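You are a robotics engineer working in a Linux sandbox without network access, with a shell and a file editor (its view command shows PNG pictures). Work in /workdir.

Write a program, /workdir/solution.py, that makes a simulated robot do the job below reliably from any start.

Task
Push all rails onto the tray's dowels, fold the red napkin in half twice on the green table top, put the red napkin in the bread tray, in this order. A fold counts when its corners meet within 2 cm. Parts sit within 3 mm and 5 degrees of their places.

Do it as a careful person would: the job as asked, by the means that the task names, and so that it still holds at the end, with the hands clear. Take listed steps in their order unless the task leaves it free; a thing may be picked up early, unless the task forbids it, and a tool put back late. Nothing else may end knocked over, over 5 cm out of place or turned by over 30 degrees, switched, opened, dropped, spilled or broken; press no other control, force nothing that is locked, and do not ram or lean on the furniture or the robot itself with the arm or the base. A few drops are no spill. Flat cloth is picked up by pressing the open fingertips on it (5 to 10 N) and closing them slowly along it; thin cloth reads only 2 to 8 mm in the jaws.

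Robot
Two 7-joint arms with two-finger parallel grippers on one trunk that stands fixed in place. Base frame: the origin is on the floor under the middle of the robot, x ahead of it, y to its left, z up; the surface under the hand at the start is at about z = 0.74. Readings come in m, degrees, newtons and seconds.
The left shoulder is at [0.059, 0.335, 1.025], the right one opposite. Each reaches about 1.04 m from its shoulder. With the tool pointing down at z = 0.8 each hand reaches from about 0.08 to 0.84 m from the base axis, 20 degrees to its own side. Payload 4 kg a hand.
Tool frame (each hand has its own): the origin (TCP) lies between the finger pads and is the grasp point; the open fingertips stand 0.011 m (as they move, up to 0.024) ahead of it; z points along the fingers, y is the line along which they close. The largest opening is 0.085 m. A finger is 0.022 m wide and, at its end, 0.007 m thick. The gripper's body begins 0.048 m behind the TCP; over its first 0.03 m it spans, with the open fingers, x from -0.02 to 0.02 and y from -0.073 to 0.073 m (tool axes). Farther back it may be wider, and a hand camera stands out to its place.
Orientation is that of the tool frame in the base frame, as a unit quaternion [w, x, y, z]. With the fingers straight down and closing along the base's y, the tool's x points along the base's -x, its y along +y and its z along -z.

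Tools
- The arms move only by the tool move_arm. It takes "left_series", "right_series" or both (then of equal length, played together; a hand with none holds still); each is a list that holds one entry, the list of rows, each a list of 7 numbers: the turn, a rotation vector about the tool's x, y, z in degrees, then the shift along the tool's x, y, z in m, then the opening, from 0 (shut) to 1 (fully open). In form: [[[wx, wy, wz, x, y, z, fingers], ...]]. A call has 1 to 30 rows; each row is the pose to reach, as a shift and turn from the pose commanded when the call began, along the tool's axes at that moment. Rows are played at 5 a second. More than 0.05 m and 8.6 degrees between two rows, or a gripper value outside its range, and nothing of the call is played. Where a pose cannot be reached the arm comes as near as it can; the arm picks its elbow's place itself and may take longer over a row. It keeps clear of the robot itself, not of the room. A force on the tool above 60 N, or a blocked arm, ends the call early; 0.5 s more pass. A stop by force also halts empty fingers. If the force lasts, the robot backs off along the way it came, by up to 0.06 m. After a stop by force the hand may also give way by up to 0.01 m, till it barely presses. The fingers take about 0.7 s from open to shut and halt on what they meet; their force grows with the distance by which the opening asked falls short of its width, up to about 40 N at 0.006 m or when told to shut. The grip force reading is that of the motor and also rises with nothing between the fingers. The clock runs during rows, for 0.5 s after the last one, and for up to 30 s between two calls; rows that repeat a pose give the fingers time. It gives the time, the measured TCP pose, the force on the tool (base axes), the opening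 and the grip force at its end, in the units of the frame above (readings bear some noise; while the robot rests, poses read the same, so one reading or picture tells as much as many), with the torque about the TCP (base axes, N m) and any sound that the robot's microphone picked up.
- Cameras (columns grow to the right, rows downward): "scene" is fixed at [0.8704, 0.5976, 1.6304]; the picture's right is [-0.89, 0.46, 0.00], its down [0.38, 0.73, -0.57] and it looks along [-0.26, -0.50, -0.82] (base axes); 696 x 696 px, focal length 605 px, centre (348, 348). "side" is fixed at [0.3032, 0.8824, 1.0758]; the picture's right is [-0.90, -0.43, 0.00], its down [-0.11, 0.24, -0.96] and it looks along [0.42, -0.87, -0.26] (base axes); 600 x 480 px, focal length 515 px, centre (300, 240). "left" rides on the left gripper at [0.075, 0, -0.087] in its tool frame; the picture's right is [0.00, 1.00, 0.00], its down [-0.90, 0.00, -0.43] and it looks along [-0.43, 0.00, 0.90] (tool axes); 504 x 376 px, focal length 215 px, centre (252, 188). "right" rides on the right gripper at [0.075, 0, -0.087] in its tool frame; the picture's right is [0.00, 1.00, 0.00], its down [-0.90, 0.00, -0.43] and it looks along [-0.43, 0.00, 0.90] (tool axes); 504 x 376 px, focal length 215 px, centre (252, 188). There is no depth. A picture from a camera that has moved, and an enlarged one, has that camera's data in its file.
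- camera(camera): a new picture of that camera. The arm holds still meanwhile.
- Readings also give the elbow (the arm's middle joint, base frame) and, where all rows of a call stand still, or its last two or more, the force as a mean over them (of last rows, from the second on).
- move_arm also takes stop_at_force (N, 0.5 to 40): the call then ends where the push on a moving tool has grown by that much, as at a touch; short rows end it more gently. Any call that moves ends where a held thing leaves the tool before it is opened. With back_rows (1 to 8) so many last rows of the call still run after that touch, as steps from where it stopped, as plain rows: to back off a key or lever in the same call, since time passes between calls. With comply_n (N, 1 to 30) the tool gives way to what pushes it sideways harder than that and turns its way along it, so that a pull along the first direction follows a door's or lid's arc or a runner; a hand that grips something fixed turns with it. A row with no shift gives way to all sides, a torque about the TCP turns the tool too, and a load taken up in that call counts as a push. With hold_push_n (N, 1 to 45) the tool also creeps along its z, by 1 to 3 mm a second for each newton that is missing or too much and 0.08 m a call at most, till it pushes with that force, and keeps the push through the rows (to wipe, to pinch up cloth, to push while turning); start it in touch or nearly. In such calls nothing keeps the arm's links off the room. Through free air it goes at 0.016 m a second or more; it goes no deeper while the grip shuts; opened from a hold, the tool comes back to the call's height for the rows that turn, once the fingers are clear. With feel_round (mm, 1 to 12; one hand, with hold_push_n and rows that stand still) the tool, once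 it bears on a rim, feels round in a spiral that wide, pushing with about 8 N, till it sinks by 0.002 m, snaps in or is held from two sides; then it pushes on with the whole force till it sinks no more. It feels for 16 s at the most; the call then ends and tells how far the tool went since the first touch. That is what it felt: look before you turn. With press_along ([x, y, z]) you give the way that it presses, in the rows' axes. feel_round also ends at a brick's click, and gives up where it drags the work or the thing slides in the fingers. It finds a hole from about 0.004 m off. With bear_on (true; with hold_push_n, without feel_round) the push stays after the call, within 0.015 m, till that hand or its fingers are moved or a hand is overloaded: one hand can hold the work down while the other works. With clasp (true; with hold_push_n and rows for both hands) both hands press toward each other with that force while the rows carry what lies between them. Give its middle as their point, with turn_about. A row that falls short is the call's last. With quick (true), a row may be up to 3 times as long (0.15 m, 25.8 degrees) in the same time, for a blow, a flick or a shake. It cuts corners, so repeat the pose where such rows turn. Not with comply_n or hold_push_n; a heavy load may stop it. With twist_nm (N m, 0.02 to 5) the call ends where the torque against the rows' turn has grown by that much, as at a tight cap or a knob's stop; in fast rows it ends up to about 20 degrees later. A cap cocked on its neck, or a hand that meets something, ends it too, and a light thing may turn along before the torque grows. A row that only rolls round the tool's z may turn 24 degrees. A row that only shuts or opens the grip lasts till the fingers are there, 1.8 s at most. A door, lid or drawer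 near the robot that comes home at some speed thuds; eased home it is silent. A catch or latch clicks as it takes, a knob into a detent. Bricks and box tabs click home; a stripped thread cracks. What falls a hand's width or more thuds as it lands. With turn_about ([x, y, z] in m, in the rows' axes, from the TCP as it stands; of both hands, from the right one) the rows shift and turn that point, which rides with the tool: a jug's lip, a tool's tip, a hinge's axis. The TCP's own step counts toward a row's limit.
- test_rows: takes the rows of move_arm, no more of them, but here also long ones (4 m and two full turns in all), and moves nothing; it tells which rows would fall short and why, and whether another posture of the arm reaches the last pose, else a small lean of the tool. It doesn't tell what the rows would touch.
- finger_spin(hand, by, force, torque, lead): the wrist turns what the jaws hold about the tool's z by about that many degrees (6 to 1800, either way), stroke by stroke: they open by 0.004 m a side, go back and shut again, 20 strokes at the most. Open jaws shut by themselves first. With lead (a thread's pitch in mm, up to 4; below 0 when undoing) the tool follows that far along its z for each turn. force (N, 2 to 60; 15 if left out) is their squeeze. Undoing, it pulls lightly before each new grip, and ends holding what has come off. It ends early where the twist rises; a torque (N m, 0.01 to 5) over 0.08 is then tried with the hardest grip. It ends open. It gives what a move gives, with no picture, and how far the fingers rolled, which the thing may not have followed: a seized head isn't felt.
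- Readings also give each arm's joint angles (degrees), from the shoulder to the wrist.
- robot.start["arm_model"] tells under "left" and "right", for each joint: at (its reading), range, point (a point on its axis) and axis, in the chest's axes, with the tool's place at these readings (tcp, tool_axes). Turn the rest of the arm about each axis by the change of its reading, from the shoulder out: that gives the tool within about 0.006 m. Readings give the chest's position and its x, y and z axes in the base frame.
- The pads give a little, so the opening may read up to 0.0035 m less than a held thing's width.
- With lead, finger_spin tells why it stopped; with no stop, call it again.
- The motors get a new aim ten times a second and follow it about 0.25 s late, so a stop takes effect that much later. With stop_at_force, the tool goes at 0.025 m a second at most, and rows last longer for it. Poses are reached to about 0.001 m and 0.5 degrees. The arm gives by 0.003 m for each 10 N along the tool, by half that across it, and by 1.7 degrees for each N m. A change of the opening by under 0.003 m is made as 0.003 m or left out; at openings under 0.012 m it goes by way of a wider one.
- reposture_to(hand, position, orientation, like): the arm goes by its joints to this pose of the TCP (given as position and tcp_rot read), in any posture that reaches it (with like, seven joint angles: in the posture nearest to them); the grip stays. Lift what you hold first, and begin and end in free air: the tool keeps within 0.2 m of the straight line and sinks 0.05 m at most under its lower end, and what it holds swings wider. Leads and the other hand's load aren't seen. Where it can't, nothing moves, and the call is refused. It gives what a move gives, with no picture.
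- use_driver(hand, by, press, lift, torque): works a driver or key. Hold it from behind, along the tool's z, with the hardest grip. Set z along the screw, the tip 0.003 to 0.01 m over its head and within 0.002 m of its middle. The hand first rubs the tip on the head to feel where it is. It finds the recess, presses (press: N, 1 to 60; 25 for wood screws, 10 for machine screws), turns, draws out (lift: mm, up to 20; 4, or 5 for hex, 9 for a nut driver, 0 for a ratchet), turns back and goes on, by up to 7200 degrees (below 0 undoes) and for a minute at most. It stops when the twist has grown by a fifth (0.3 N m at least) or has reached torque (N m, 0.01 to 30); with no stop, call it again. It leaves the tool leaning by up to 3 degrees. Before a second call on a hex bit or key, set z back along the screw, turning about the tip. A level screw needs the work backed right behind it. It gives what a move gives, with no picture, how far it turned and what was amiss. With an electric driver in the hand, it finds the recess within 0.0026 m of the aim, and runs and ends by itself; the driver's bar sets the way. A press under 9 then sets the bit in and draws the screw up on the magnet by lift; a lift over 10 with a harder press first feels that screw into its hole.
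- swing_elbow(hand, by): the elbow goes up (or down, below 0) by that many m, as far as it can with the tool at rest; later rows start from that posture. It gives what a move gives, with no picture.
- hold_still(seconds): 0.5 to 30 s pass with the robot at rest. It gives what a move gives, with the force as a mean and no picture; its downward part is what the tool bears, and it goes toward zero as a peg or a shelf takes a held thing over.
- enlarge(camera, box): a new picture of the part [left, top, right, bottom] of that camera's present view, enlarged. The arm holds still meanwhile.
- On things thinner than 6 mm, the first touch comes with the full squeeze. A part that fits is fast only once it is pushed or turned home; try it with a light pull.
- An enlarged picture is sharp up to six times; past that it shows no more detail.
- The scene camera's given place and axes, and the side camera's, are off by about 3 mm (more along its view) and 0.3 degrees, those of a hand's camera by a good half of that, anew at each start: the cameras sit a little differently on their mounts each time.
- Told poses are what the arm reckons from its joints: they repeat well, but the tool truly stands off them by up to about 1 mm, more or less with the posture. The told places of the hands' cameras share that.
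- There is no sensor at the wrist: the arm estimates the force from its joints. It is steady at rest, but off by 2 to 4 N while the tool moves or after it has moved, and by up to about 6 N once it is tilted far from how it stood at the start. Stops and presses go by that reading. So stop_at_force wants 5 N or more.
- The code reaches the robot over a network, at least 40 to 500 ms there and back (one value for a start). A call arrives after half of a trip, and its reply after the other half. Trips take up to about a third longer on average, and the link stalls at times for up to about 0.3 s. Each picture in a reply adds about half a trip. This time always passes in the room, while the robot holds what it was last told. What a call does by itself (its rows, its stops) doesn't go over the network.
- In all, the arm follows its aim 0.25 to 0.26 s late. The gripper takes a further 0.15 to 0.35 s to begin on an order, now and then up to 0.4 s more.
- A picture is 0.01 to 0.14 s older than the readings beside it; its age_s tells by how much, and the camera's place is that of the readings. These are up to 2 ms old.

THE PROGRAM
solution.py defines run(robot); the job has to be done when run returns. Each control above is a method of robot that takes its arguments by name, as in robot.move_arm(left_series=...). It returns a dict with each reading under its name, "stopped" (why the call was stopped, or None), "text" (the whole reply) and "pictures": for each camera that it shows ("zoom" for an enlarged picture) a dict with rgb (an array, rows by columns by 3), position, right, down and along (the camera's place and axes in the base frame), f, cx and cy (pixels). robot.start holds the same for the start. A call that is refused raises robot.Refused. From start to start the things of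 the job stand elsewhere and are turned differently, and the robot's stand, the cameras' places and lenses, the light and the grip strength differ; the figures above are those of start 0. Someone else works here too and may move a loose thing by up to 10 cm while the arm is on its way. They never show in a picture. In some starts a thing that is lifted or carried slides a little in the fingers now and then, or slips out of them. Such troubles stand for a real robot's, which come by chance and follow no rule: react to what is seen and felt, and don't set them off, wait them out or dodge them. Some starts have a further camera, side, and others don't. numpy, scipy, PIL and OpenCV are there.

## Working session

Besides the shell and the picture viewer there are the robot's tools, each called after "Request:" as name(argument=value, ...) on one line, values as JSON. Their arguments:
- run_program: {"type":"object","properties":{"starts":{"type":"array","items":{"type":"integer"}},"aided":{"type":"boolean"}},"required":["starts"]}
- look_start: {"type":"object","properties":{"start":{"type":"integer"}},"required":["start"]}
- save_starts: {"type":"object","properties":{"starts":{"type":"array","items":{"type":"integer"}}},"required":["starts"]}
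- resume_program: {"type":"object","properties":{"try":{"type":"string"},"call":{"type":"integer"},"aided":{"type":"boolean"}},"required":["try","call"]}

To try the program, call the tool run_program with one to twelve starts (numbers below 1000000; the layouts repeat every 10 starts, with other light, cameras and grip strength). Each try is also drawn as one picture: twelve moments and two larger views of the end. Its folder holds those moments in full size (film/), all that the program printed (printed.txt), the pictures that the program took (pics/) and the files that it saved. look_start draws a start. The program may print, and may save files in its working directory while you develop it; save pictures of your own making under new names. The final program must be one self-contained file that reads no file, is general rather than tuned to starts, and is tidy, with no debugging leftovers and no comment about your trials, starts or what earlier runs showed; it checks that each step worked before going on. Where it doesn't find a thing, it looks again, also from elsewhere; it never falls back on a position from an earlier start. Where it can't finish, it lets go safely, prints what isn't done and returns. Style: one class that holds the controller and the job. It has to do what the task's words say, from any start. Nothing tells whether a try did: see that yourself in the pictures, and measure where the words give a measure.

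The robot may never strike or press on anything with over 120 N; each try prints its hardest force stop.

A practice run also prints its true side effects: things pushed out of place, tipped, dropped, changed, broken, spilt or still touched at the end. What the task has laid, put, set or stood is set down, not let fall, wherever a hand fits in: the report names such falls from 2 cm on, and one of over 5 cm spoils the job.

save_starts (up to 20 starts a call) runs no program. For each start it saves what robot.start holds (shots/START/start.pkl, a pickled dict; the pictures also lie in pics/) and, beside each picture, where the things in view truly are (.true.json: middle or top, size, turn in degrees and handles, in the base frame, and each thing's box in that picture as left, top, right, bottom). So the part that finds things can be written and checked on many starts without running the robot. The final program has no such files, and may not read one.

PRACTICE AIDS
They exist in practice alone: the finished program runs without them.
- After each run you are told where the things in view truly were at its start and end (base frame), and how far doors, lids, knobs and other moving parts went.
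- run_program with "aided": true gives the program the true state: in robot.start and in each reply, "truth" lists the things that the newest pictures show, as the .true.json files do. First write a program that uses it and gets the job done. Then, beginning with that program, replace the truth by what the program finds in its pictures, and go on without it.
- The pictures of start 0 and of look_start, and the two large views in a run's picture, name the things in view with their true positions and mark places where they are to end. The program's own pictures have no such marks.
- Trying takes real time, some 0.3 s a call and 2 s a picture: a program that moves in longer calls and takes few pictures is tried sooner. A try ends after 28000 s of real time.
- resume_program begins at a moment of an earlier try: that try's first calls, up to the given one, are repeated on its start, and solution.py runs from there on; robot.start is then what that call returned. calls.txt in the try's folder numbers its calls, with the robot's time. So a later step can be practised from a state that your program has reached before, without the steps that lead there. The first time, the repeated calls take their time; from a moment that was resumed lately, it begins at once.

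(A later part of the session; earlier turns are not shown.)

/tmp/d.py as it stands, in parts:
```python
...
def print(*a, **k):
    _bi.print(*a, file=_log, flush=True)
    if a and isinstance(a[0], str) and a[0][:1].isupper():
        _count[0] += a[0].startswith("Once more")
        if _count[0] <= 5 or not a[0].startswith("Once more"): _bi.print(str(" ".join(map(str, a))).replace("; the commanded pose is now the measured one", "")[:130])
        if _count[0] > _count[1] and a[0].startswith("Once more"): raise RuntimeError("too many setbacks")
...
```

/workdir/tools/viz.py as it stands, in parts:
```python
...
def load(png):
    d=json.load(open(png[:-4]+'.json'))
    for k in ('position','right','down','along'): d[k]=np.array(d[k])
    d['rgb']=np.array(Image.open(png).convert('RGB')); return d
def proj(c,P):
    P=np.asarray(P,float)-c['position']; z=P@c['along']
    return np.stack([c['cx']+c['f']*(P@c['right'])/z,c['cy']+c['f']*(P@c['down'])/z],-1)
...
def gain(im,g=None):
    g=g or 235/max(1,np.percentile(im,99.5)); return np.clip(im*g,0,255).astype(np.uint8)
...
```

View /tmp/m.png

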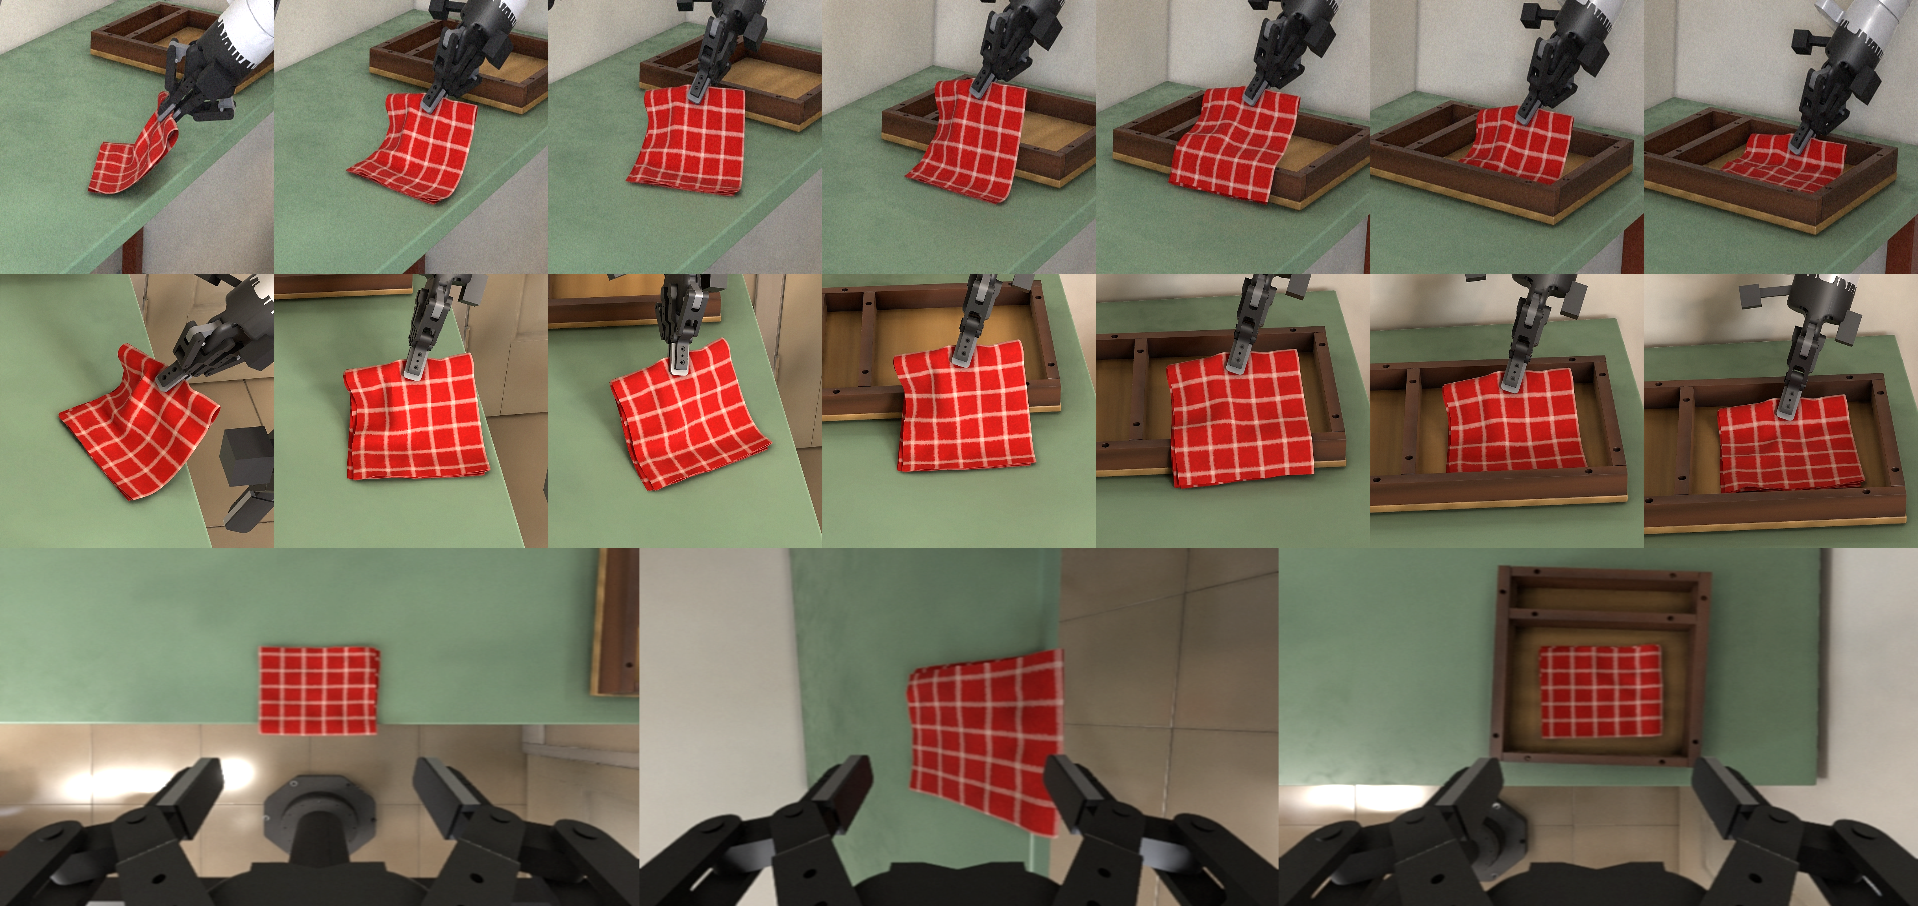

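```bash
cd /workdir; sed -n 1,290p src/d_rails.py
```

```text
    # ------------------------------------------------------------------ the tray

    def lookout(self, hand, y=None):
        """The ways to a place, by default at its own side, from where a hand looks down."""
        y = 0.36 * SIDE[hand] if y is None else y
        return [self.rise(hand, 0.13), Way(np.array([0.56, y, self.table_z + 0.28]), tool(0, 25), 1.0)]

    def survey(self, aside=0.0):
        """Pictures of the table from both hands and from the scene camera."""
        self.travel({"left": self.lookout("left", 0.36 + aside),
                     "right": self.lookout("right", -0.12 + aside)}, settle=1)
        for hand in set(HANDS) - self.calibrated:
            self.calibrate(hand)
        views = [self.look(camera) for camera in (*HANDS, "scene")]
        self.map_table(views)
        return views

    @staticmethod
    def tray_boxes(slots):
        """The tray's base and the rails in these slots."""
        boxes = [Box(TRAY_SIZE, "tray", "green")]
        for kind, x, y in (SLOTS[slot] for slot in slots):
            size = RAIL_SIZE[kind][[1, 0, 2]] if kind == "short" else RAIL_SIZE[kind]
            boxes.append(Box(size, "rail", "backdrop", np.array([x, y, (TRAY_SIZE[2] + size[2]) / 2])))
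        return boxes

    def find_tray(self, views):
        """Find the tray anywhere in these views."""
        tray, rail, green = (self.mapped(views, name, TRAY_TOP) > 0 for name in ("tray", "rail", "green"))
        wood = largest(morph(tray & self.table, cv2.MORPH_OPEN, 6))
        if self.seated:
            wood = (tray | rail) & self.table & morph(wood, cv2.MORPH_DILATE, 50)
        evidence = np.where(green, -1.0, wood)
        headings = (range(-90, 90, 2) if self.tray is None
                    else heading_of(self.tray.R[:, 0]) + np.arange(-44, 45, 2))
        for _, pose in self.find_rectangles(evidence, {"tray": TRAY_SIZE[:2]}, 0.45, 1, headings):
            pose = Pose(pose.p + (TRAY_TOP - TRAY_SIZE[2] / 2) * UP, pose.R)
            pose, support = self.fit_body(views, pose, self.tray_boxes(SLOTS),
                                          [0.05, 0.05, 0, 0, 0, 10], 0.02)
            if min(support[:2].max(), support[2:].max()) > 0.15 or self.seated:
                self.tray = pose
                return
        raise Setback("the tray is not in view")

    def tray_misfit(self, view):
        """The area in which a view shows table within the tray's outline, or tray around it."""
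        inner, outer, around = (footprint(self.tray, *TRAY_SIZE[:2] + 2 * margin)
                                for margin in (-0.01, 0.015, 0.08))
        green, wood = (self.mapped([view], name, TRAY_TOP) > 0 for name in ("green", "tray"))
        wrong = green & inner | wood & self.table & around & ~outer
        return morph(wrong, cv2.MORPH_OPEN, 3).sum() * CELL ** 2

    def track_tray(self, views, radius=0.012):
        """Refine the tray's pose from close views; True if two of its edges confirm it."""
        boxes = self.tray_boxes(self.seated if self.carried else SLOTS)
        pose, support = self.fit_body(views, self.tray, boxes, [0.01, 0.01, 0, 0, 0, 3], radius)
        confirmed = min(support[:2].max(), support[2:].max()) > 0.1 and support.sum() > 0.45
        if confirmed:
            self.tray = pose
        return confirmed

    def view_tray(self):
        """A picture from above the tray, which is looked for again if it is not there."""
        for _ in range(3):
            above = np.r_[self.tray.p[:2] - [0.125, 0], self.table_z + 0.26]
            self.travel({"right": [self.rise("right", 0.12),
                                   Way(above, tool(0, 25), None if self.carried else 1.0)]}, settle=1)
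            view = self.look("right")
            if self.track_tray([view], 0.02) and self.tray_misfit(view) < 0.002:
                return view
            self.find_tray([view, self.look("scene")])
        raise Setback("the tray cannot be made out")

    def measure_tray(self):
        """Find the tray; its known size checks the table's height, its dowels its far end."""
        for aside in (0.0, -0.2, 0.2, 0.0):
            try:
                self.tray = None
                self.find_tray(self.survey(aside))
                view = self.view_tray()
                break
            except Setback as setback:
                print("Looking again:", setback)
        else:
            raise Setback("the tray was not found")
        self.map_table([view])
        self.travel({"right": [Way(np.r_[self.tray.p[:2] - [0.04, 0], self.table_z + 0.19])]}, settle=1)
        view = self.look("right")
        pose, support = self.fit_body([view], self.tray, self.tray_boxes(()),
                                      [0.02, 0.02, 0.02, 0, 0, 3], 0.015)
        if support[:2].min() > 0.3 and abs(pose.p[2] - self.tray.p[2]) > 0.004:
            self.tray, self.table_z = pose, pose.p[2] - TRAY_TOP + TRAY_SIZE[2] / 2
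        self.track_tray([view], 0.005)
        grey = cv2.GaussianBlur(view["light"], (0, 0), 0.7)
        relief = np.sqrt(np.abs(cv2.blur((grey - cv2.medianBlur(grey, 5)) ** 2, (9, 9))))
        _, x, _ = SLOTS["divider"]
        dowels = np.array([[[end * x, side * RAIL_HOLE["short"], 0.02] for side in (-1, 1)]
                           for end in (1, -1)])
        ahead, behind = sample(relief, project(view, self.tray.p + dowels @ self.tray.R.T)).sum(1)
        if behind > 2 * ahead:
            self.tray = Pose(self.tray.p, turn(UP, 180) @ self.tray.R)

    def slot_pose(self, slot, tray=None):
        """Where a slot's rail sits; its x is the heading from which the hand brings it."""
        tray = self.tray if tray is None else tray
        kind, x, y = SLOTS[slot]
        pose = compose(tray, Pose(np.array([x, y, TRAY_SIZE[2] / 2 + 0.015]),
                                  turn(UP, 90 if kind == "short" else 0)))
        if pose.R[:, 0] @ level(-90 if kind == "short" else 0) < 0:
            pose = Pose(pose.p, turn(UP, 180) @ pose.R)
        return pose

    def slot_in_reach(self, slot, tray=None):
        grasp = self.rail_grasp(SLOTS[slot][0], self.slot_pose(slot, tray))
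        return self.spare_reach("right", grasp.p + 0.04 * UP, grasp.R)

    def handle(self):
        """The dowel (tray frame) by which the tray is slid: a near one, away from the napkin."""
        end = -np.sign(self.tray.R[0, 0])
        return np.array([end * SLOTS["far"][1], end * RAIL_HOLE["short"], 0.0])

    def slide_tray(self, by):
        """Lift the tray's near end by a dowel, clear of the table's edge, and slide it."""
        hand, R = "right", tool(heading_of(self.tray.R[:, 0] * np.sign(self.tray.R[0, 0])))
        height = self.table_z + TRAY_TOP + TIP + 0.003

        def dowel():
            return np.r_[(self.tray.p + self.tray.R @ self.handle())[:2], height]

        self.travel({hand: [self.rise(hand, 0.11), Way(dowel() + 0.05 * UP, R, 0.36)]})
        self.track_tray([self.look(hand)], 0.006)
        if self.move(hand, dowel(), step=0.015, stop_at_force=10):
            self.shift(hand, 0.05 * UP)
            raise Setback("the fingers met something beside the dowel")
        self.move(hand, opening=0.0)
        there = self.aim[hand].p
        try:
            if not 0.004 < self.gap(hand) < 0.011:
                raise Setback("the dowel was missed")
            self.play({hand: [Way(there + 0.006 * UP), Way(there + by + 0.006 * UP),
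                              Way(there + by)]}, step=0.016, rows=2)
        finally:
            self.tray = Pose(self.tray.p + (self.aim[hand].p - there) * [1, 1, 0], self.tray.R)
            self.move(hand, opening=0.36)
            self.shift(hand, 0.06 * UP)

    def draw_tray_near(self, slot):
        """Slide the tray toward the robot until a slot is in reach."""
        for _ in range(4):
            if self.slot_in_reach(slot) > 0:
                return
            if self.tray_home is None:
                self.tray_home = self.tray
            way = unit(self.tray.R @ (self.handle() * [1.85, 1, 0]))
            for distance in np.arange(0.01, 0.3, 0.004):
                tray = Pose(self.tray.p + distance * way, self.tray.R)
                if self.slot_in_reach(slot, tray) > 0.013 or self.inside_table(tray.p) < 0.07:
                    break
            self.slide_tray(distance * way)
            self.view_tray()
        raise Setback("the tray's far dowels stay out of reach")

    def put_tray_back(self):
        for _ in range(4):
            if self.tray_home is None or np.linalg.norm(self.tray.p - self.tray_home.p) < 0.02:
                self.tray_home = None
                return
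            self.slide_tray((self.tray_home.p - self.tray.p
                             + (self.tray_home.R - self.tray.R) @ self.handle()) * [1, 1, 0])
            self.view_tray()
        raise Setback("the tray does not go back to its place")

    # ------------------------------------------------------------------ the rails

    def on_tray(self, point):
        return (np.abs(self.tray.R.T @ (point - self.tray.p))[:2] < TRAY_SIZE[:2] / 2 + 0.02).all()

    def find_rails(self, views, near=None):
        """The loose rails; with `near`, in a view from above that place, also those that lie flat."""
        base = TRAY_TOP if near is not None and self.on_tray(near) else 0.0
        for view in views:
            doubt = 0.005 * np.linalg.norm(view["position"] - self.tray.p)
            view["clear"] = morph(view["green"], cv2.MORPH_ERODE, 0.005 * view["f"])
            view["loose"] = view["rail"] & ~view["gripper"]
            for slot in self.seated:
                size = RAIL_SIZE[SLOTS[slot][0]] + 0.004 + 3 * doubt
                view["loose"] &= ~silhouette(view, self.slot_pose(slot), size)
        green, rail, tray, napkin = (self.mapped(views, name, base + 0.027) > 0
                                     for name in ("clear", "loose", "tray", "napkin"))
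        rail &= morph(self.table | footprint(self.tray, *TRAY_SIZE[:2]), cv2.MORPH_DILATE, 4)
        sizes = {(kind, True): size[:2] for kind, size in RAIL_SIZE.items()}
        if near is not None:
            rail &= np.linalg.norm(self.grid[..., :2] - near[:2], axis=-1) < 0.25
            sizes.update({(kind, False): size[::2] for kind, size in RAIL_SIZE.items()})
        evidence = np.select([green, rail, tray | napkin], [-1.0, 1.0, -0.5], 0.0)
        return [Rail(kind, Pose(pose.p + (base + (0.015 if standing else 0.008)) * UP, pose.R), standing)
                for (kind, standing), pose
                in self.find_rectangles(evidence, sizes, 0.55 if base else 0.8, 12)
                if self.inside_table(pose.p) > 0.02 or self.on_tray(pose.p)]

    @staticmethod
    def rail_grasp(kind, pose, ahead=None):
        """The hand's pose on a rail: leaning along it, with the hole ahead in the camera's view."""
        if ahead is None:
            ahead = 0.012 if kind == "long" else 0.0
        return Pose(pose.p + pose.R @ [ahead, 0, 0.016], pose.R @ tool(0, RAIL_LEAN))

    def facing(self, hand, rail):
        """The hand's spare reach at a rail, and the rail's pose, turned end for end if that helps."""
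        options = []
        for half_turns in (0, 1):
            pose = Pose(rail.pose.p, turn(UP, 180 * half_turns) @ rail.pose.R)
            grasp = self.rail_grasp(rail.kind, pose)
            if abs(heading_of(pose.R[:, 0])) < 110:
                options.append((self.spare_reach(hand, grasp.p + 0.07 * UP, grasp.R), pose))
        return max(options, key=lambda option: option[0])

    def grip_rail(self, hand, grasp, pose, step):
        """Go down to a grasp, or till the fingertips touch, and grip the rail that is at `pose`."""
        touched = self.move(hand, grasp.p, step=step, settle=1, stop_at_force=8)
        self.move(hand, self.pose(hand).p + 0.002 * UP if touched else None, opening=0.0)
        if not 0.012 < self.gap(hand) < 0.036:
            raise Setback("the jaws did not close on the rail")
        there = self.pose(hand)
        along = unit(np.cross(UP, there.R[:, 1]))
        middle = there.p + along * (along @ (pose.p - there.p))
        pose = Pose(np.r_[middle[:2], pose.p[2]], turn(UP, heading_of(along)))
        self.carried = hand, compose(inverse(there), pose), pose
        return self.carried[1]

    def pick_rail(self, hand, rail):
        """Grip a rail. Gives its pose in the tool's frame, or None if it does not stand there."""
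        pose, other = self.facing(hand, rail)[1], HANDS[hand == "left"]
        grasp = self.rail_grasp(rail.kind, pose)
        self.travel({hand: [self.rise(hand, 0.11), Way(grasp.p + 0.075 * UP, grasp.R, 0.5)],
                     other: self.lookout(other)}, settle=1)
        for _ in range(3):
            view = self.look(hand)
            found, support = self.fit_body([view], pose, [Box(RAIL_SIZE[rail.kind], "rail", "coloured")],
                                           [0.02, 0.01, 0, 0, 0, 4], 0.012)
            hole = self.find_hole(view, found, RAIL_HOLE[rail.kind], 0.008)
            if support[:2].max() < 0.3 or support[:2].min() < 0.1 or hole is None:
                return None
            moved, pose = np.linalg.norm(found.p - pose.p), found
            grasp = self.rail_grasp(rail.kind, pose)
            if moved < 0.006:
                break
            self.travel({hand: [Way(grasp.p + 0.075 * UP, grasp.R)]}, settle=1)
        self.move(hand, grasp.p + 0.032 * UP, grasp.R, 0.34, step=0.02)
        held = self.grip_rail(hand, grasp, pose, 0.005)
        if self.gap(hand) > 0.019:
            raise Setback("the jaws closed on more than the rail")
        return held

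    def rescue_rail(self, hand, rail, place):
        """Take up a rail that lies flat or on top of something, and stand it at a free place."""
        other, pose = HANDS[hand == "left"], self.facing(hand, rail)[1]
        self.travel({hand: [self.rise(hand, 0.13)], other: self.lookout(other)})
        for _ in range(3):
            R = pose.R @ tool(0, RAIL_LEAN)
            self.move(hand, pose.p + 0.17 * UP - 0.04 * pose.R[:, 0], R, 1.0, settle=1)
            view = self.look(hand)
            rails = self.find_rails([view], pose.p)
            if not rails:
                raise Setback("the rail is not where it was seen")
            found = min(rails, key=lambda found: np.linalg.norm(found.pose.p - pose.p))
            moved, pose = np.linalg.norm(found.pose.p - pose.p), self.facing(hand, found)[1]
            if np.linalg.norm(pose.p - rail.pose.p) > 0.06:
                raise Setback("the rail has been moved")
            if moved < 0.012:
                break
        along, across = np.meshgrid(np.linspace(-0.015, 0.015, 7),
                                    np.r_[-0.03:-0.018:0.002, 0.02:0.032:0.002])
        beside = np.stack([along, across, np.zeros_like(along)], -1)
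        seats = [(self.slot_pose(slot), RAIL_HOLE[SLOTS[slot][0]]) for slot in SLOTS]
        dowels = np.array([seat.p + side * hole * seat.R[:, 0]
                           for seat, hole in seats for side in (-1, 1)])
        dowels, hole = (dowels - pose.p) @ pose.R[:, :2], RAIL_HOLE[found.kind]
        caught = np.hypot(np.abs(dowels[:, 0]) - hole, dowels[:, 1]) < 0.009

        def merit(ahead):
            """Room for the fingers, reach, and nearness to a dowel that the rail has caught."""
            grasp = self.rail_grasp(found.kind, pose, ahead)
            room = sample(view["coloured"], project(view, pose.p + (beside + [ahead, 0, 0]) @ pose.R.T))
            in_the_way = (np.abs(dowels[~caught] - [ahead, 0]) < [0.022, 0.04]).all(1).any()
            spare = self.spare_reach(hand, grasp.p + 0.06 * UP, grasp.R)
            return (room.mean() - 0.5 * in_the_way + 50 * min(spare, 0)
                    - np.abs(ahead - np.r_[dowels[caught, 0], 0.05][0]) * (3 if caught.any() else 1))
```

```bash
cd /workdir && sed -n 290,550p src/d_rails.py
```

```text
        ahead = max((side * step for side in (1, -1) for step in np.arange(0.035, hole + 0.005, 0.01)),
                    key=merit)
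        grasp = self.rail_grasp(found.kind, Pose(np.r_[pose.p[:2], self.table_z + 0.004], pose.R), ahead)
        self.travel({hand: [Way(grasp.p + 0.1 * UP, grasp.R, 0.55)]})
        self.grip_rail(hand, grasp, pose, 0.005)
        flat, there = self.gap(hand) > 0.023, self.pose(hand)
        pose = self.carried[2]
        pose.p[2] = max(there.p[2] - 0.027, self.table_z) + (0.008 if flat else 0.015)
        held = compose(inverse(there), pose)
        self.carried = hand, held, pose
        if caught.any():
            self.draw_off_dowel(hand)
        if flat:
            hand, held = other, self.hand_over(hand, held, found.kind, ahead, place)
        self.lay_rail(hand, held, place, 0.03)

    def draw_off_dowel(self, hand):
        """Lift the held rail off a dowel; it is let down again if the tray comes along."""
        def edges():
            return self.fit_body([self.look(hand)], self.tray, self.tray_boxes(self.seated),
                                 [0.002, 0.002, 0, 0, 0, 0.5], 0.003)[1].sum()

        before, (p, R) = edges(), self.aim[hand]
        self.play({hand: [Way(p + height * UP, turn(UP, swing) @ R) for height, swing
                          in ((0.006, 2), (0.014, -2), (0.022, 2), (0.035, 0))]}, rows=4)
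        if edges() < 0.4 * before:
            self.move(hand, p, step=0.005, stop_at_force=10)
            self.carried = None
            raise Setback("the rail sticks on a dowel")

    def hand_over(self, giver, held, kind, ahead, place):
        """Pass a rail that was gripped lying flat to the other hand, which holds it upright."""
        taker = HANDS[giver == "left"]
        middle = np.array([0.66, np.clip(place.p[1], -0.05, 0.12), self.table_z + 0.13])
        given, taken = (Pose(middle, turn([1, 0, 0], -45 * SIDE[hand])) for hand in (giver, taker))
        offer = compose(given, inverse(held))
        grasp = self.rail_grasp(kind, taken, ahead - np.sign(ahead) * 0.125)
        self.travel({giver: [self.rise(giver, 0.13), Way(*offer)],
                     taker: [self.rise(taker, 0.13), Way(grasp.p + 0.08 * taken.R[:, 2], grasp.R, 0.6)]},
                    step=0.035)
        self.travel({taker: [Way(grasp.p)]}, step=0.02)
        self.move(taker, opening=0.0)
        if not 0.012 < self.gap(taker) < 0.02:
            self.move(taker, opening=0.6)
            self.shift(taker, 0.08 * taken.R[:, 2])
            self.travel({taker: self.lookout(taker)})
            raise Setback("the other hand did not get hold of the rail")
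        self.move(giver, opening=0.65)
        self.carried = taker, compose(inverse(self.pose(taker)), taken), place
        self.shift(giver, 0.07 * given.R[:, 2], step=0.025)
        self.travel({giver: self.lookout(giver)[1:]})
        return self.carried[1]

    def free_place(self, kind, views):
        """A free place for a rail that both hands reach."""
        things = sum(self.mapped(views, name, 0.0) for name in ("rail", "tray", "napkin")) > 0
        things = morph(things & (self.mapped(views, "green", 0.0) == 0), cv2.MORPH_OPEN, 1)
        room = cv2.distanceTransform((self.table & ~things).astype(np.uint8), cv2.DIST_L2, 5) * CELL
        middles = self.grid[::5, ::5][room[::5, ::5] > 0.02] + (self.table_z + 0.015) * UP
        middles = middles[middles[:, 1] > -0.15]
        best, half = (-0.012, None), RAIL_SIZE[kind][0] / 2
        for heading in np.arange(-40.0, 41.0, 5.0) if len(middles) else ():
            R = turn(UP, heading)
            grasp = self.rail_grasp(kind, Pose(middles, R))
            line = middles[:, None] + np.linspace(-half, half, 25)[:, None] * R[:, 0]
            spare = np.min([self.spare_reach(hand, grasp.p + 0.07 * UP, grasp.R) for hand in HANDS], 0)
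            score = np.minimum(np.minimum(spare / 2, sample(room, cells(line)).min(1) - 0.025), 0.02)
            score -= 0.01 * np.abs(middles[:, 1] - 0.05) + 1e-5 * abs(heading)
            if score.max() > best[0]:
                best = score.max(), Pose(middles[np.argmax(score)], R)
        if best[1] is None:
            raise Setback("there is no free place for a rail")
        return best[1]

    def lay_rail(self, hand, held, pose, doubt=0.012):
        """Carry the held rail to a pose on the table, set it down by touch and let go."""
        goal = compose(pose, inverse(held))
        self.travel({hand: [self.rise(hand, 0.075 + doubt), Way(goal.p + (0.042 + doubt) * UP, goal.R),
                            Way(goal.p + doubt * UP)]}, step=0.035)
        self.move(hand, goal.p - doubt * UP, step=0.004, stop_at_force=8)
        self.move(hand, opening=(self.gap(hand) + 0.011) / JAW)
        self.carried = None
        self.shift(hand, 0.05 * UP, step=0.025)

    def fetch_rail(self, kind, attempt):
        """Get a rail of this kind into the right hand, by way of the left one if need be."""
        views = self.survey((0.0, 0.0, 0.12, -0.12, -0.26)[attempt % 5])
        rails = [rail for rail in self.find_rails(views) if not self.on_tray(rail.pose.p)]
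        wanted = sorted((rail for rail in rails if rail.kind == kind),
                        key=lambda rail: -self.facing("right", rail)[0])
        if not wanted:
            raise Setback("no %s rail is in view" % kind)
        rail = wanted[attempt // 2 % len(wanted)]
        others = [other for other in rails if other is not rail
                  and np.linalg.norm(other.pose.p - rail.pose.p) < 0.1]
        if attempt % 4 == 3 and others:
            rail = min(others, key=lambda other: np.linalg.norm(other.pose.p - rail.pose.p))
        hand = "right" if self.facing("right", rail)[0] > 0 else max(
            HANDS, key=lambda hand: self.facing(hand, rail)[0])
        place = None if hand == "right" else self.free_place(rail.kind, views)
        held = self.pick_rail(hand, rail)
        if held is not None and hand == "right" and rail.kind == kind:
            return held
        place = place or self.free_place(rail.kind, views)
        if held is None:
            self.rescue_rail(hand, rail, place)
        else:
            self.lay_rail(hand, held, place)
        held = self.pick_rail("right", Rail(kind, place, True)) if rail.kind == kind else None
        if held is None:
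            raise Setback("no %s rail stands at the free place" % kind)
        return held

    def rail_in_hand(self, kind, held, gripped=None):
        """Measure the held rail's pose in the tool's frame, by its outline and its hole.

        `gripped` is the hole's place in the picture when the rail still stood on the table.
        """
        view = self.look("right", [126, 0, 378, 188])
        there, mark = self.pose("right"), np.array([RAIL_HOLE[kind], 0, 0.015])
        boxes, pose = [Box(RAIL_SIZE[kind], "rail", "coloured")], compose(there, held)
        pose, _ = self.fit_body([view], pose, boxes, [0.02, 0.003, 0, 0, 0, 1], 0.005)
        hole = self.find_hole(view, pose, mark[0], 0.025)
        if hole is None:
            raise Setback("the rail has slid far in the fingers")
        if gripped is not None and np.linalg.norm(hole - gripped) < 2.5:
            return held, hole, view
        slid = gripped is not None
        pose, support = self.fit_body([view], compose(there, held) if slid else pose, boxes,
                                      [0.02, 0.003, 0.01 * slid, 0, 5 * slid, 1], 0.005,
                                      [(view, mark, hole)])
        if support[:2].max() < 0.12:
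            raise Setback("the held rail cannot be made out")
        return compose(inverse(there), pose), hole, view

    def push_rail(self, goal):
        """From just over the dowels, push the held rail down to the hand's goal. True if home.

        A rail that bears on both dowels is felt round; one that has caught one of them is swung.
        """
        hand, down = "right", [*map(float, -goal.R[2])]

        def above():
            return self.pose(hand).p[2] - goal.p[2]

        self.shift(hand, -0.011 * UP, step=0.004, settle=1)
        if above() < DOWEL - 0.004:
            self.shift(hand, -(above() + 0.012) * UP, step=0.005, stop_at_force=7)
        for width in (1.0, 1.5, 2.0):
            there = self.pose(hand).p
            if above() > DOWEL - 0.004:
                self.move(hand, there, rows=3, hold_push_n=10, feel_round=3 * width, press_along=down)
            elif above() > 0.005:
                self.play({hand: [Way(there, turn(UP, 1.5 * width * side) @ goal.R)
                                  for side in (1, 0, -1, 0)]}, rows=6, hold_push_n=7, press_along=down)
        return above() < 0.005

    def seat_rail(self, slot, held):
        """Bring the held rail over its dowels, line it up by eye and push it home."""
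        hand, kind = "right", SLOTS[slot][0]
        held, hole, _ = self.rail_in_hand(kind, held)
        for attempt in range(4):
            seat = self.slot_pose(slot)
            inward = unit((self.tray.p - seat.p) * [1, 1, 0]) * (-1 if slot == "divider" else 1)
            goal = compose(seat, inverse(held))
            beside = goal.p + 0.03 * inward + 0.042 * UP
            if self.spare_reach(hand, beside, goal.R) < -0.015:
                raise Setback("the dowels are out of reach")
            ways = [Way(beside, goal.R)]
            if np.linalg.norm(beside - self.aim[hand].p) > 0.06:
                ways = [self.rise(hand, 0.115), Way(np.r_[beside[:2], self.table_z + 0.115], goal.R),
                        *ways]
            self.travel({hand: ways}, step=0.04, settle=1)
            held, hole, close = self.rail_in_hand(kind, held, hole)
            if not self.track_tray([self.look(hand), close]):
                self.view_tray()
                continue
            goal = compose(self.slot_pose(slot), inverse(held))
            self.move(hand, goal.p + 0.04 * UP, goal.R, step=0.02)
            self.trim(hand, Pose(goal.p + (DOWEL + (0.0045 if kind == "short" else 0.009)) * UP, goal.R))
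            if kind == "long":
                self.shift(hand, -0.0045 * UP)
            home = self.push_rail(goal)
            if home or self.pose(hand).p[2] < goal.p[2] + DOWEL - 0.006:
                self.move(hand, self.pose(hand).p, opening=0.34)
                self.carried = None
                self.shift(hand, 0.075 * UP, step=0.025, settle=1)
                self.aim[hand] = self.pose(hand)
                return
            self.shift(hand, 0.02 * UP, step=0.01)
        raise Setback("the rail does not go onto its dowels")

    def holes_at(self, view, slot):
        """Marks of the holes that a view from above, or its enlargement, shows in a slot's rail."""
        seat, hole, marks = self.slot_pose(slot), RAIL_HOLE[SLOTS[slot][0]], []
        top = seat.p + 0.015 * UP + np.linspace(-1, 1, 40)[:, None] * hole * seat.R[:, 0]
        if sample(view["coloured"], project(view, top[None, 4:-4])).mean() > 0.3:
            return marks
        for place, point in ((-hole, top[0]), (hole, top[-1])):
            close, uv = view, self.find_hole(view, seat, place, 0.005)
            if uv is None and not (marks and slot in self.seated):
                middle = np.clip(project(view, point), [63, 47], np.subtract(view["light"].shape[::-1], [63, 47]))
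                close = self.look(view["camera"], [*map(int, np.r_[middle - [63, 47], middle + [63, 47]])])
                uv = self.find_hole(close, seat, place, 0.005)
            if uv is not None:
                marks.append((close, self.tray.R.T @ (point - self.tray.p), uv))
        return marks

    def check_slots(self, view):
        """Note the slots in which a view from above shows a rail with both holes on the dowels."""
        holes = {slot: self.holes_at(view, slot) for slot in SLOTS}
        self.tray, _ = self.fit_body([view], self.tray, self.tray_boxes(self.seated),
                                     [0.003, 0.003, 0, 0, 0, 1], 0.004,
                                     [mark for slot in self.seated for mark in holes[slot]])
        distance = view["position"][2] - self.tray.p[2]
        self.seated = [slot for slot, marks in holes.items() if (slot in self.seated) + sum(
            np.linalg.norm(uv - project(close, self.tray.p + self.tray.R @ point))
            < 0.003 * close["f"] / distance for close, point, uv in marks) >= 2]

    def build_tray(self):
        """Push the five rails on; for those out of reach the tray is drawn nearer meanwhile."""
        self.measure_tray()
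        shorts = sorted((slot for slot in SLOTS if SLOTS[slot][0] == "short"),
                        key=lambda slot: -self.slot_pose(slot).p[0])
        failures = 0
        for _ in range(45):
            try:
                self.let_go()
                view = self.view_tray()
                self.check_slots(view)
                empty = [slot for slot in (*shorts, "right", "left") if slot not in self.seated]
                if not empty:
                    return self.put_tray_back()
                strays = [rail for rail in self.find_rails([view], self.tray.p)
                          if self.on_tray(rail.pose.p)]
                if strays:
                    rail = strays[failures % len(strays)]
                    self.rescue_rail("right", rail, self.free_place(rail.kind, self.survey()))
                    continue
                if empty[0] not in shorts[:2]:
                    self.put_tray_back()
                self.draw_tray_near(empty[0])
                self.seat_rail(empty[0], self.fetch_rail(SLOTS[empty[0]][0], failures))
                failures = 0
            except Setback as setback:
                print("Once more:", setback)
                failures += SLIPPED not in str(setback)
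        raise Setback("not all rails are on their dowels")

    def let_go(self):
        """Put a rail that is still held back where it was taken, and open the hands."""
        if self.carried is not None and self.gap(self.carried[0]) > 0.008:
            self.aim = {hand: self.pose(hand) for hand in HANDS}
            self.lay_rail(*self.carried, 0.02)
        self.carried = None
        for hand in HANDS:
            if self.opening[hand] < 0.1:
                self.move(hand, opening=0.4)
```

```bash
cd /workdir && cat tools/viz.py | head -40; python3 - <<'EOF'
import sys; sys.path.insert(0,'/workdir/tools')
import viz,glob,cv2,numpy as np
fs=sorted(glob.glob('/workdir/runs/074_start64/pics/*right*.png'))
v=viz.load(fs[-1]); print(fs[-1], v['position'])
ims=[cv2.resize(viz.gain(v['rgb']),None,fx=2,fy=2)]
v2=viz.load('/workdir/runs/064_start64/pics/000_scene.png')
def line(im,v,a,b,c,z):
    u=viz.proj(v,np.array([a,b],float))*z; cv2.line(im,tuple(map(int,u[0])),tuple(map(int,u[1])),c,1)
for y,c in ((-0.82,(255,255,0)),(-0.86,(255,0,255)),(-0.90,(0,255,255))):
    line(ims[0],v,[0.1,y,0],[0.6,y,0],c,2); line(ims[0],v,[0.5,y,0.74],[0.6,y,0.74],c,2)
im=cv2.resize(viz.gain(v2['rgb']),(752,752)); z=752/v2['rgb'].shape[0]
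for y,c in ((-0.82,(255,255,0)),(-0.86,(255,0,255)),(-0.90,(0,255,255))):
    line(im,v2,[-0.5,y,0],[0.0,y,0],c,z); line(im,v2,[1.04,y,0.74],[1.04,y,0.9],c,z)
cv2.imwrite('/tmp/m.png',np.hstack([ims[0],im])[...,::-1])
EOF
```

```text
import numpy as np, json, cv2, glob, pickle
from PIL import Image
def load(png):
    d=json.load(open(png[:-4]+'.json'))
    for k in ('position','right','down','along'): d[k]=np.array(d[k])
    d['rgb']=np.array(Image.open(png).convert('RGB')); return d
def proj(c,P):
    P=np.asarray(P,float)-c['position']; z=P@c['along']
    return np.stack([c['cx']+c['f']*(P@c['right'])/z,c['cy']+c['f']*(P@c['down'])/z],-1)
def back(c,uv,z):
    uv=np.asarray(uv,float); d=c['along']+((uv[...,0:1]-c['cx'])*c['right']+(uv[...,1:2]-c['cy'])*c['down'])/c['f']
    return c['position']+d*((z-c['position'][2])/d[...,2:3])
def top(c,z,x0,x1,y0,y1,res):
    X,Y=np.meshgrid(np.arange(x0,x1,res),np.arange(y0,y1,res),indexing='ij')
    uv=proj(c,np.stack([X,Y,np.full_like(X,z)],-1)).astype(np.float32)-0.5
    return cv2.remap(c['rgb'],uv[...,0],uv[...,1],cv2.INTER_CUBIC)
def gain(im,g=None):
    g=g or 235/max(1,np.percentile(im,99.5)); return np.clip(im*g,0,255).astype(np.uint8)
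def sheet(ims,out,cols=4,w=None,labels=None):
    ims=[np.array(Image.open(i).convert('RGB')) if isinstance(i,str) else i for i in ims]
    ims=[np.dstack([i]*3) if i.ndim==2 else i for i in ims]
    if w: ims=[cv2.resize(i,(w,int(i.shape[0]*w/i.shape[1])),interpolation=cv2.INTER_AREA) for i in ims]
    H=max(i.shape[0] for i in ims); W=max(i.shape[1] for i in ims); rows=-(-len(ims)//cols)
    S=np.zeros((H*rows,W*min(cols,len(ims)),3),np.uint8)
    for j,i in enumerate(ims):
        i=np.ascontiguousarray(i).copy()
        if labels: cv2.putText(i,str(labels[j]),(3,14),0,0.45,(255,255,0),1)
        S[j//cols*H:j//cols*H+i.shape[0],j%cols*W:j%cols*W+i.shape[1]]=i
    Image.fromarray(S).save(out)
/workdir/runs/074_start64/pics/388_right.png [ 0.618  -0.5187  1.1256]
```

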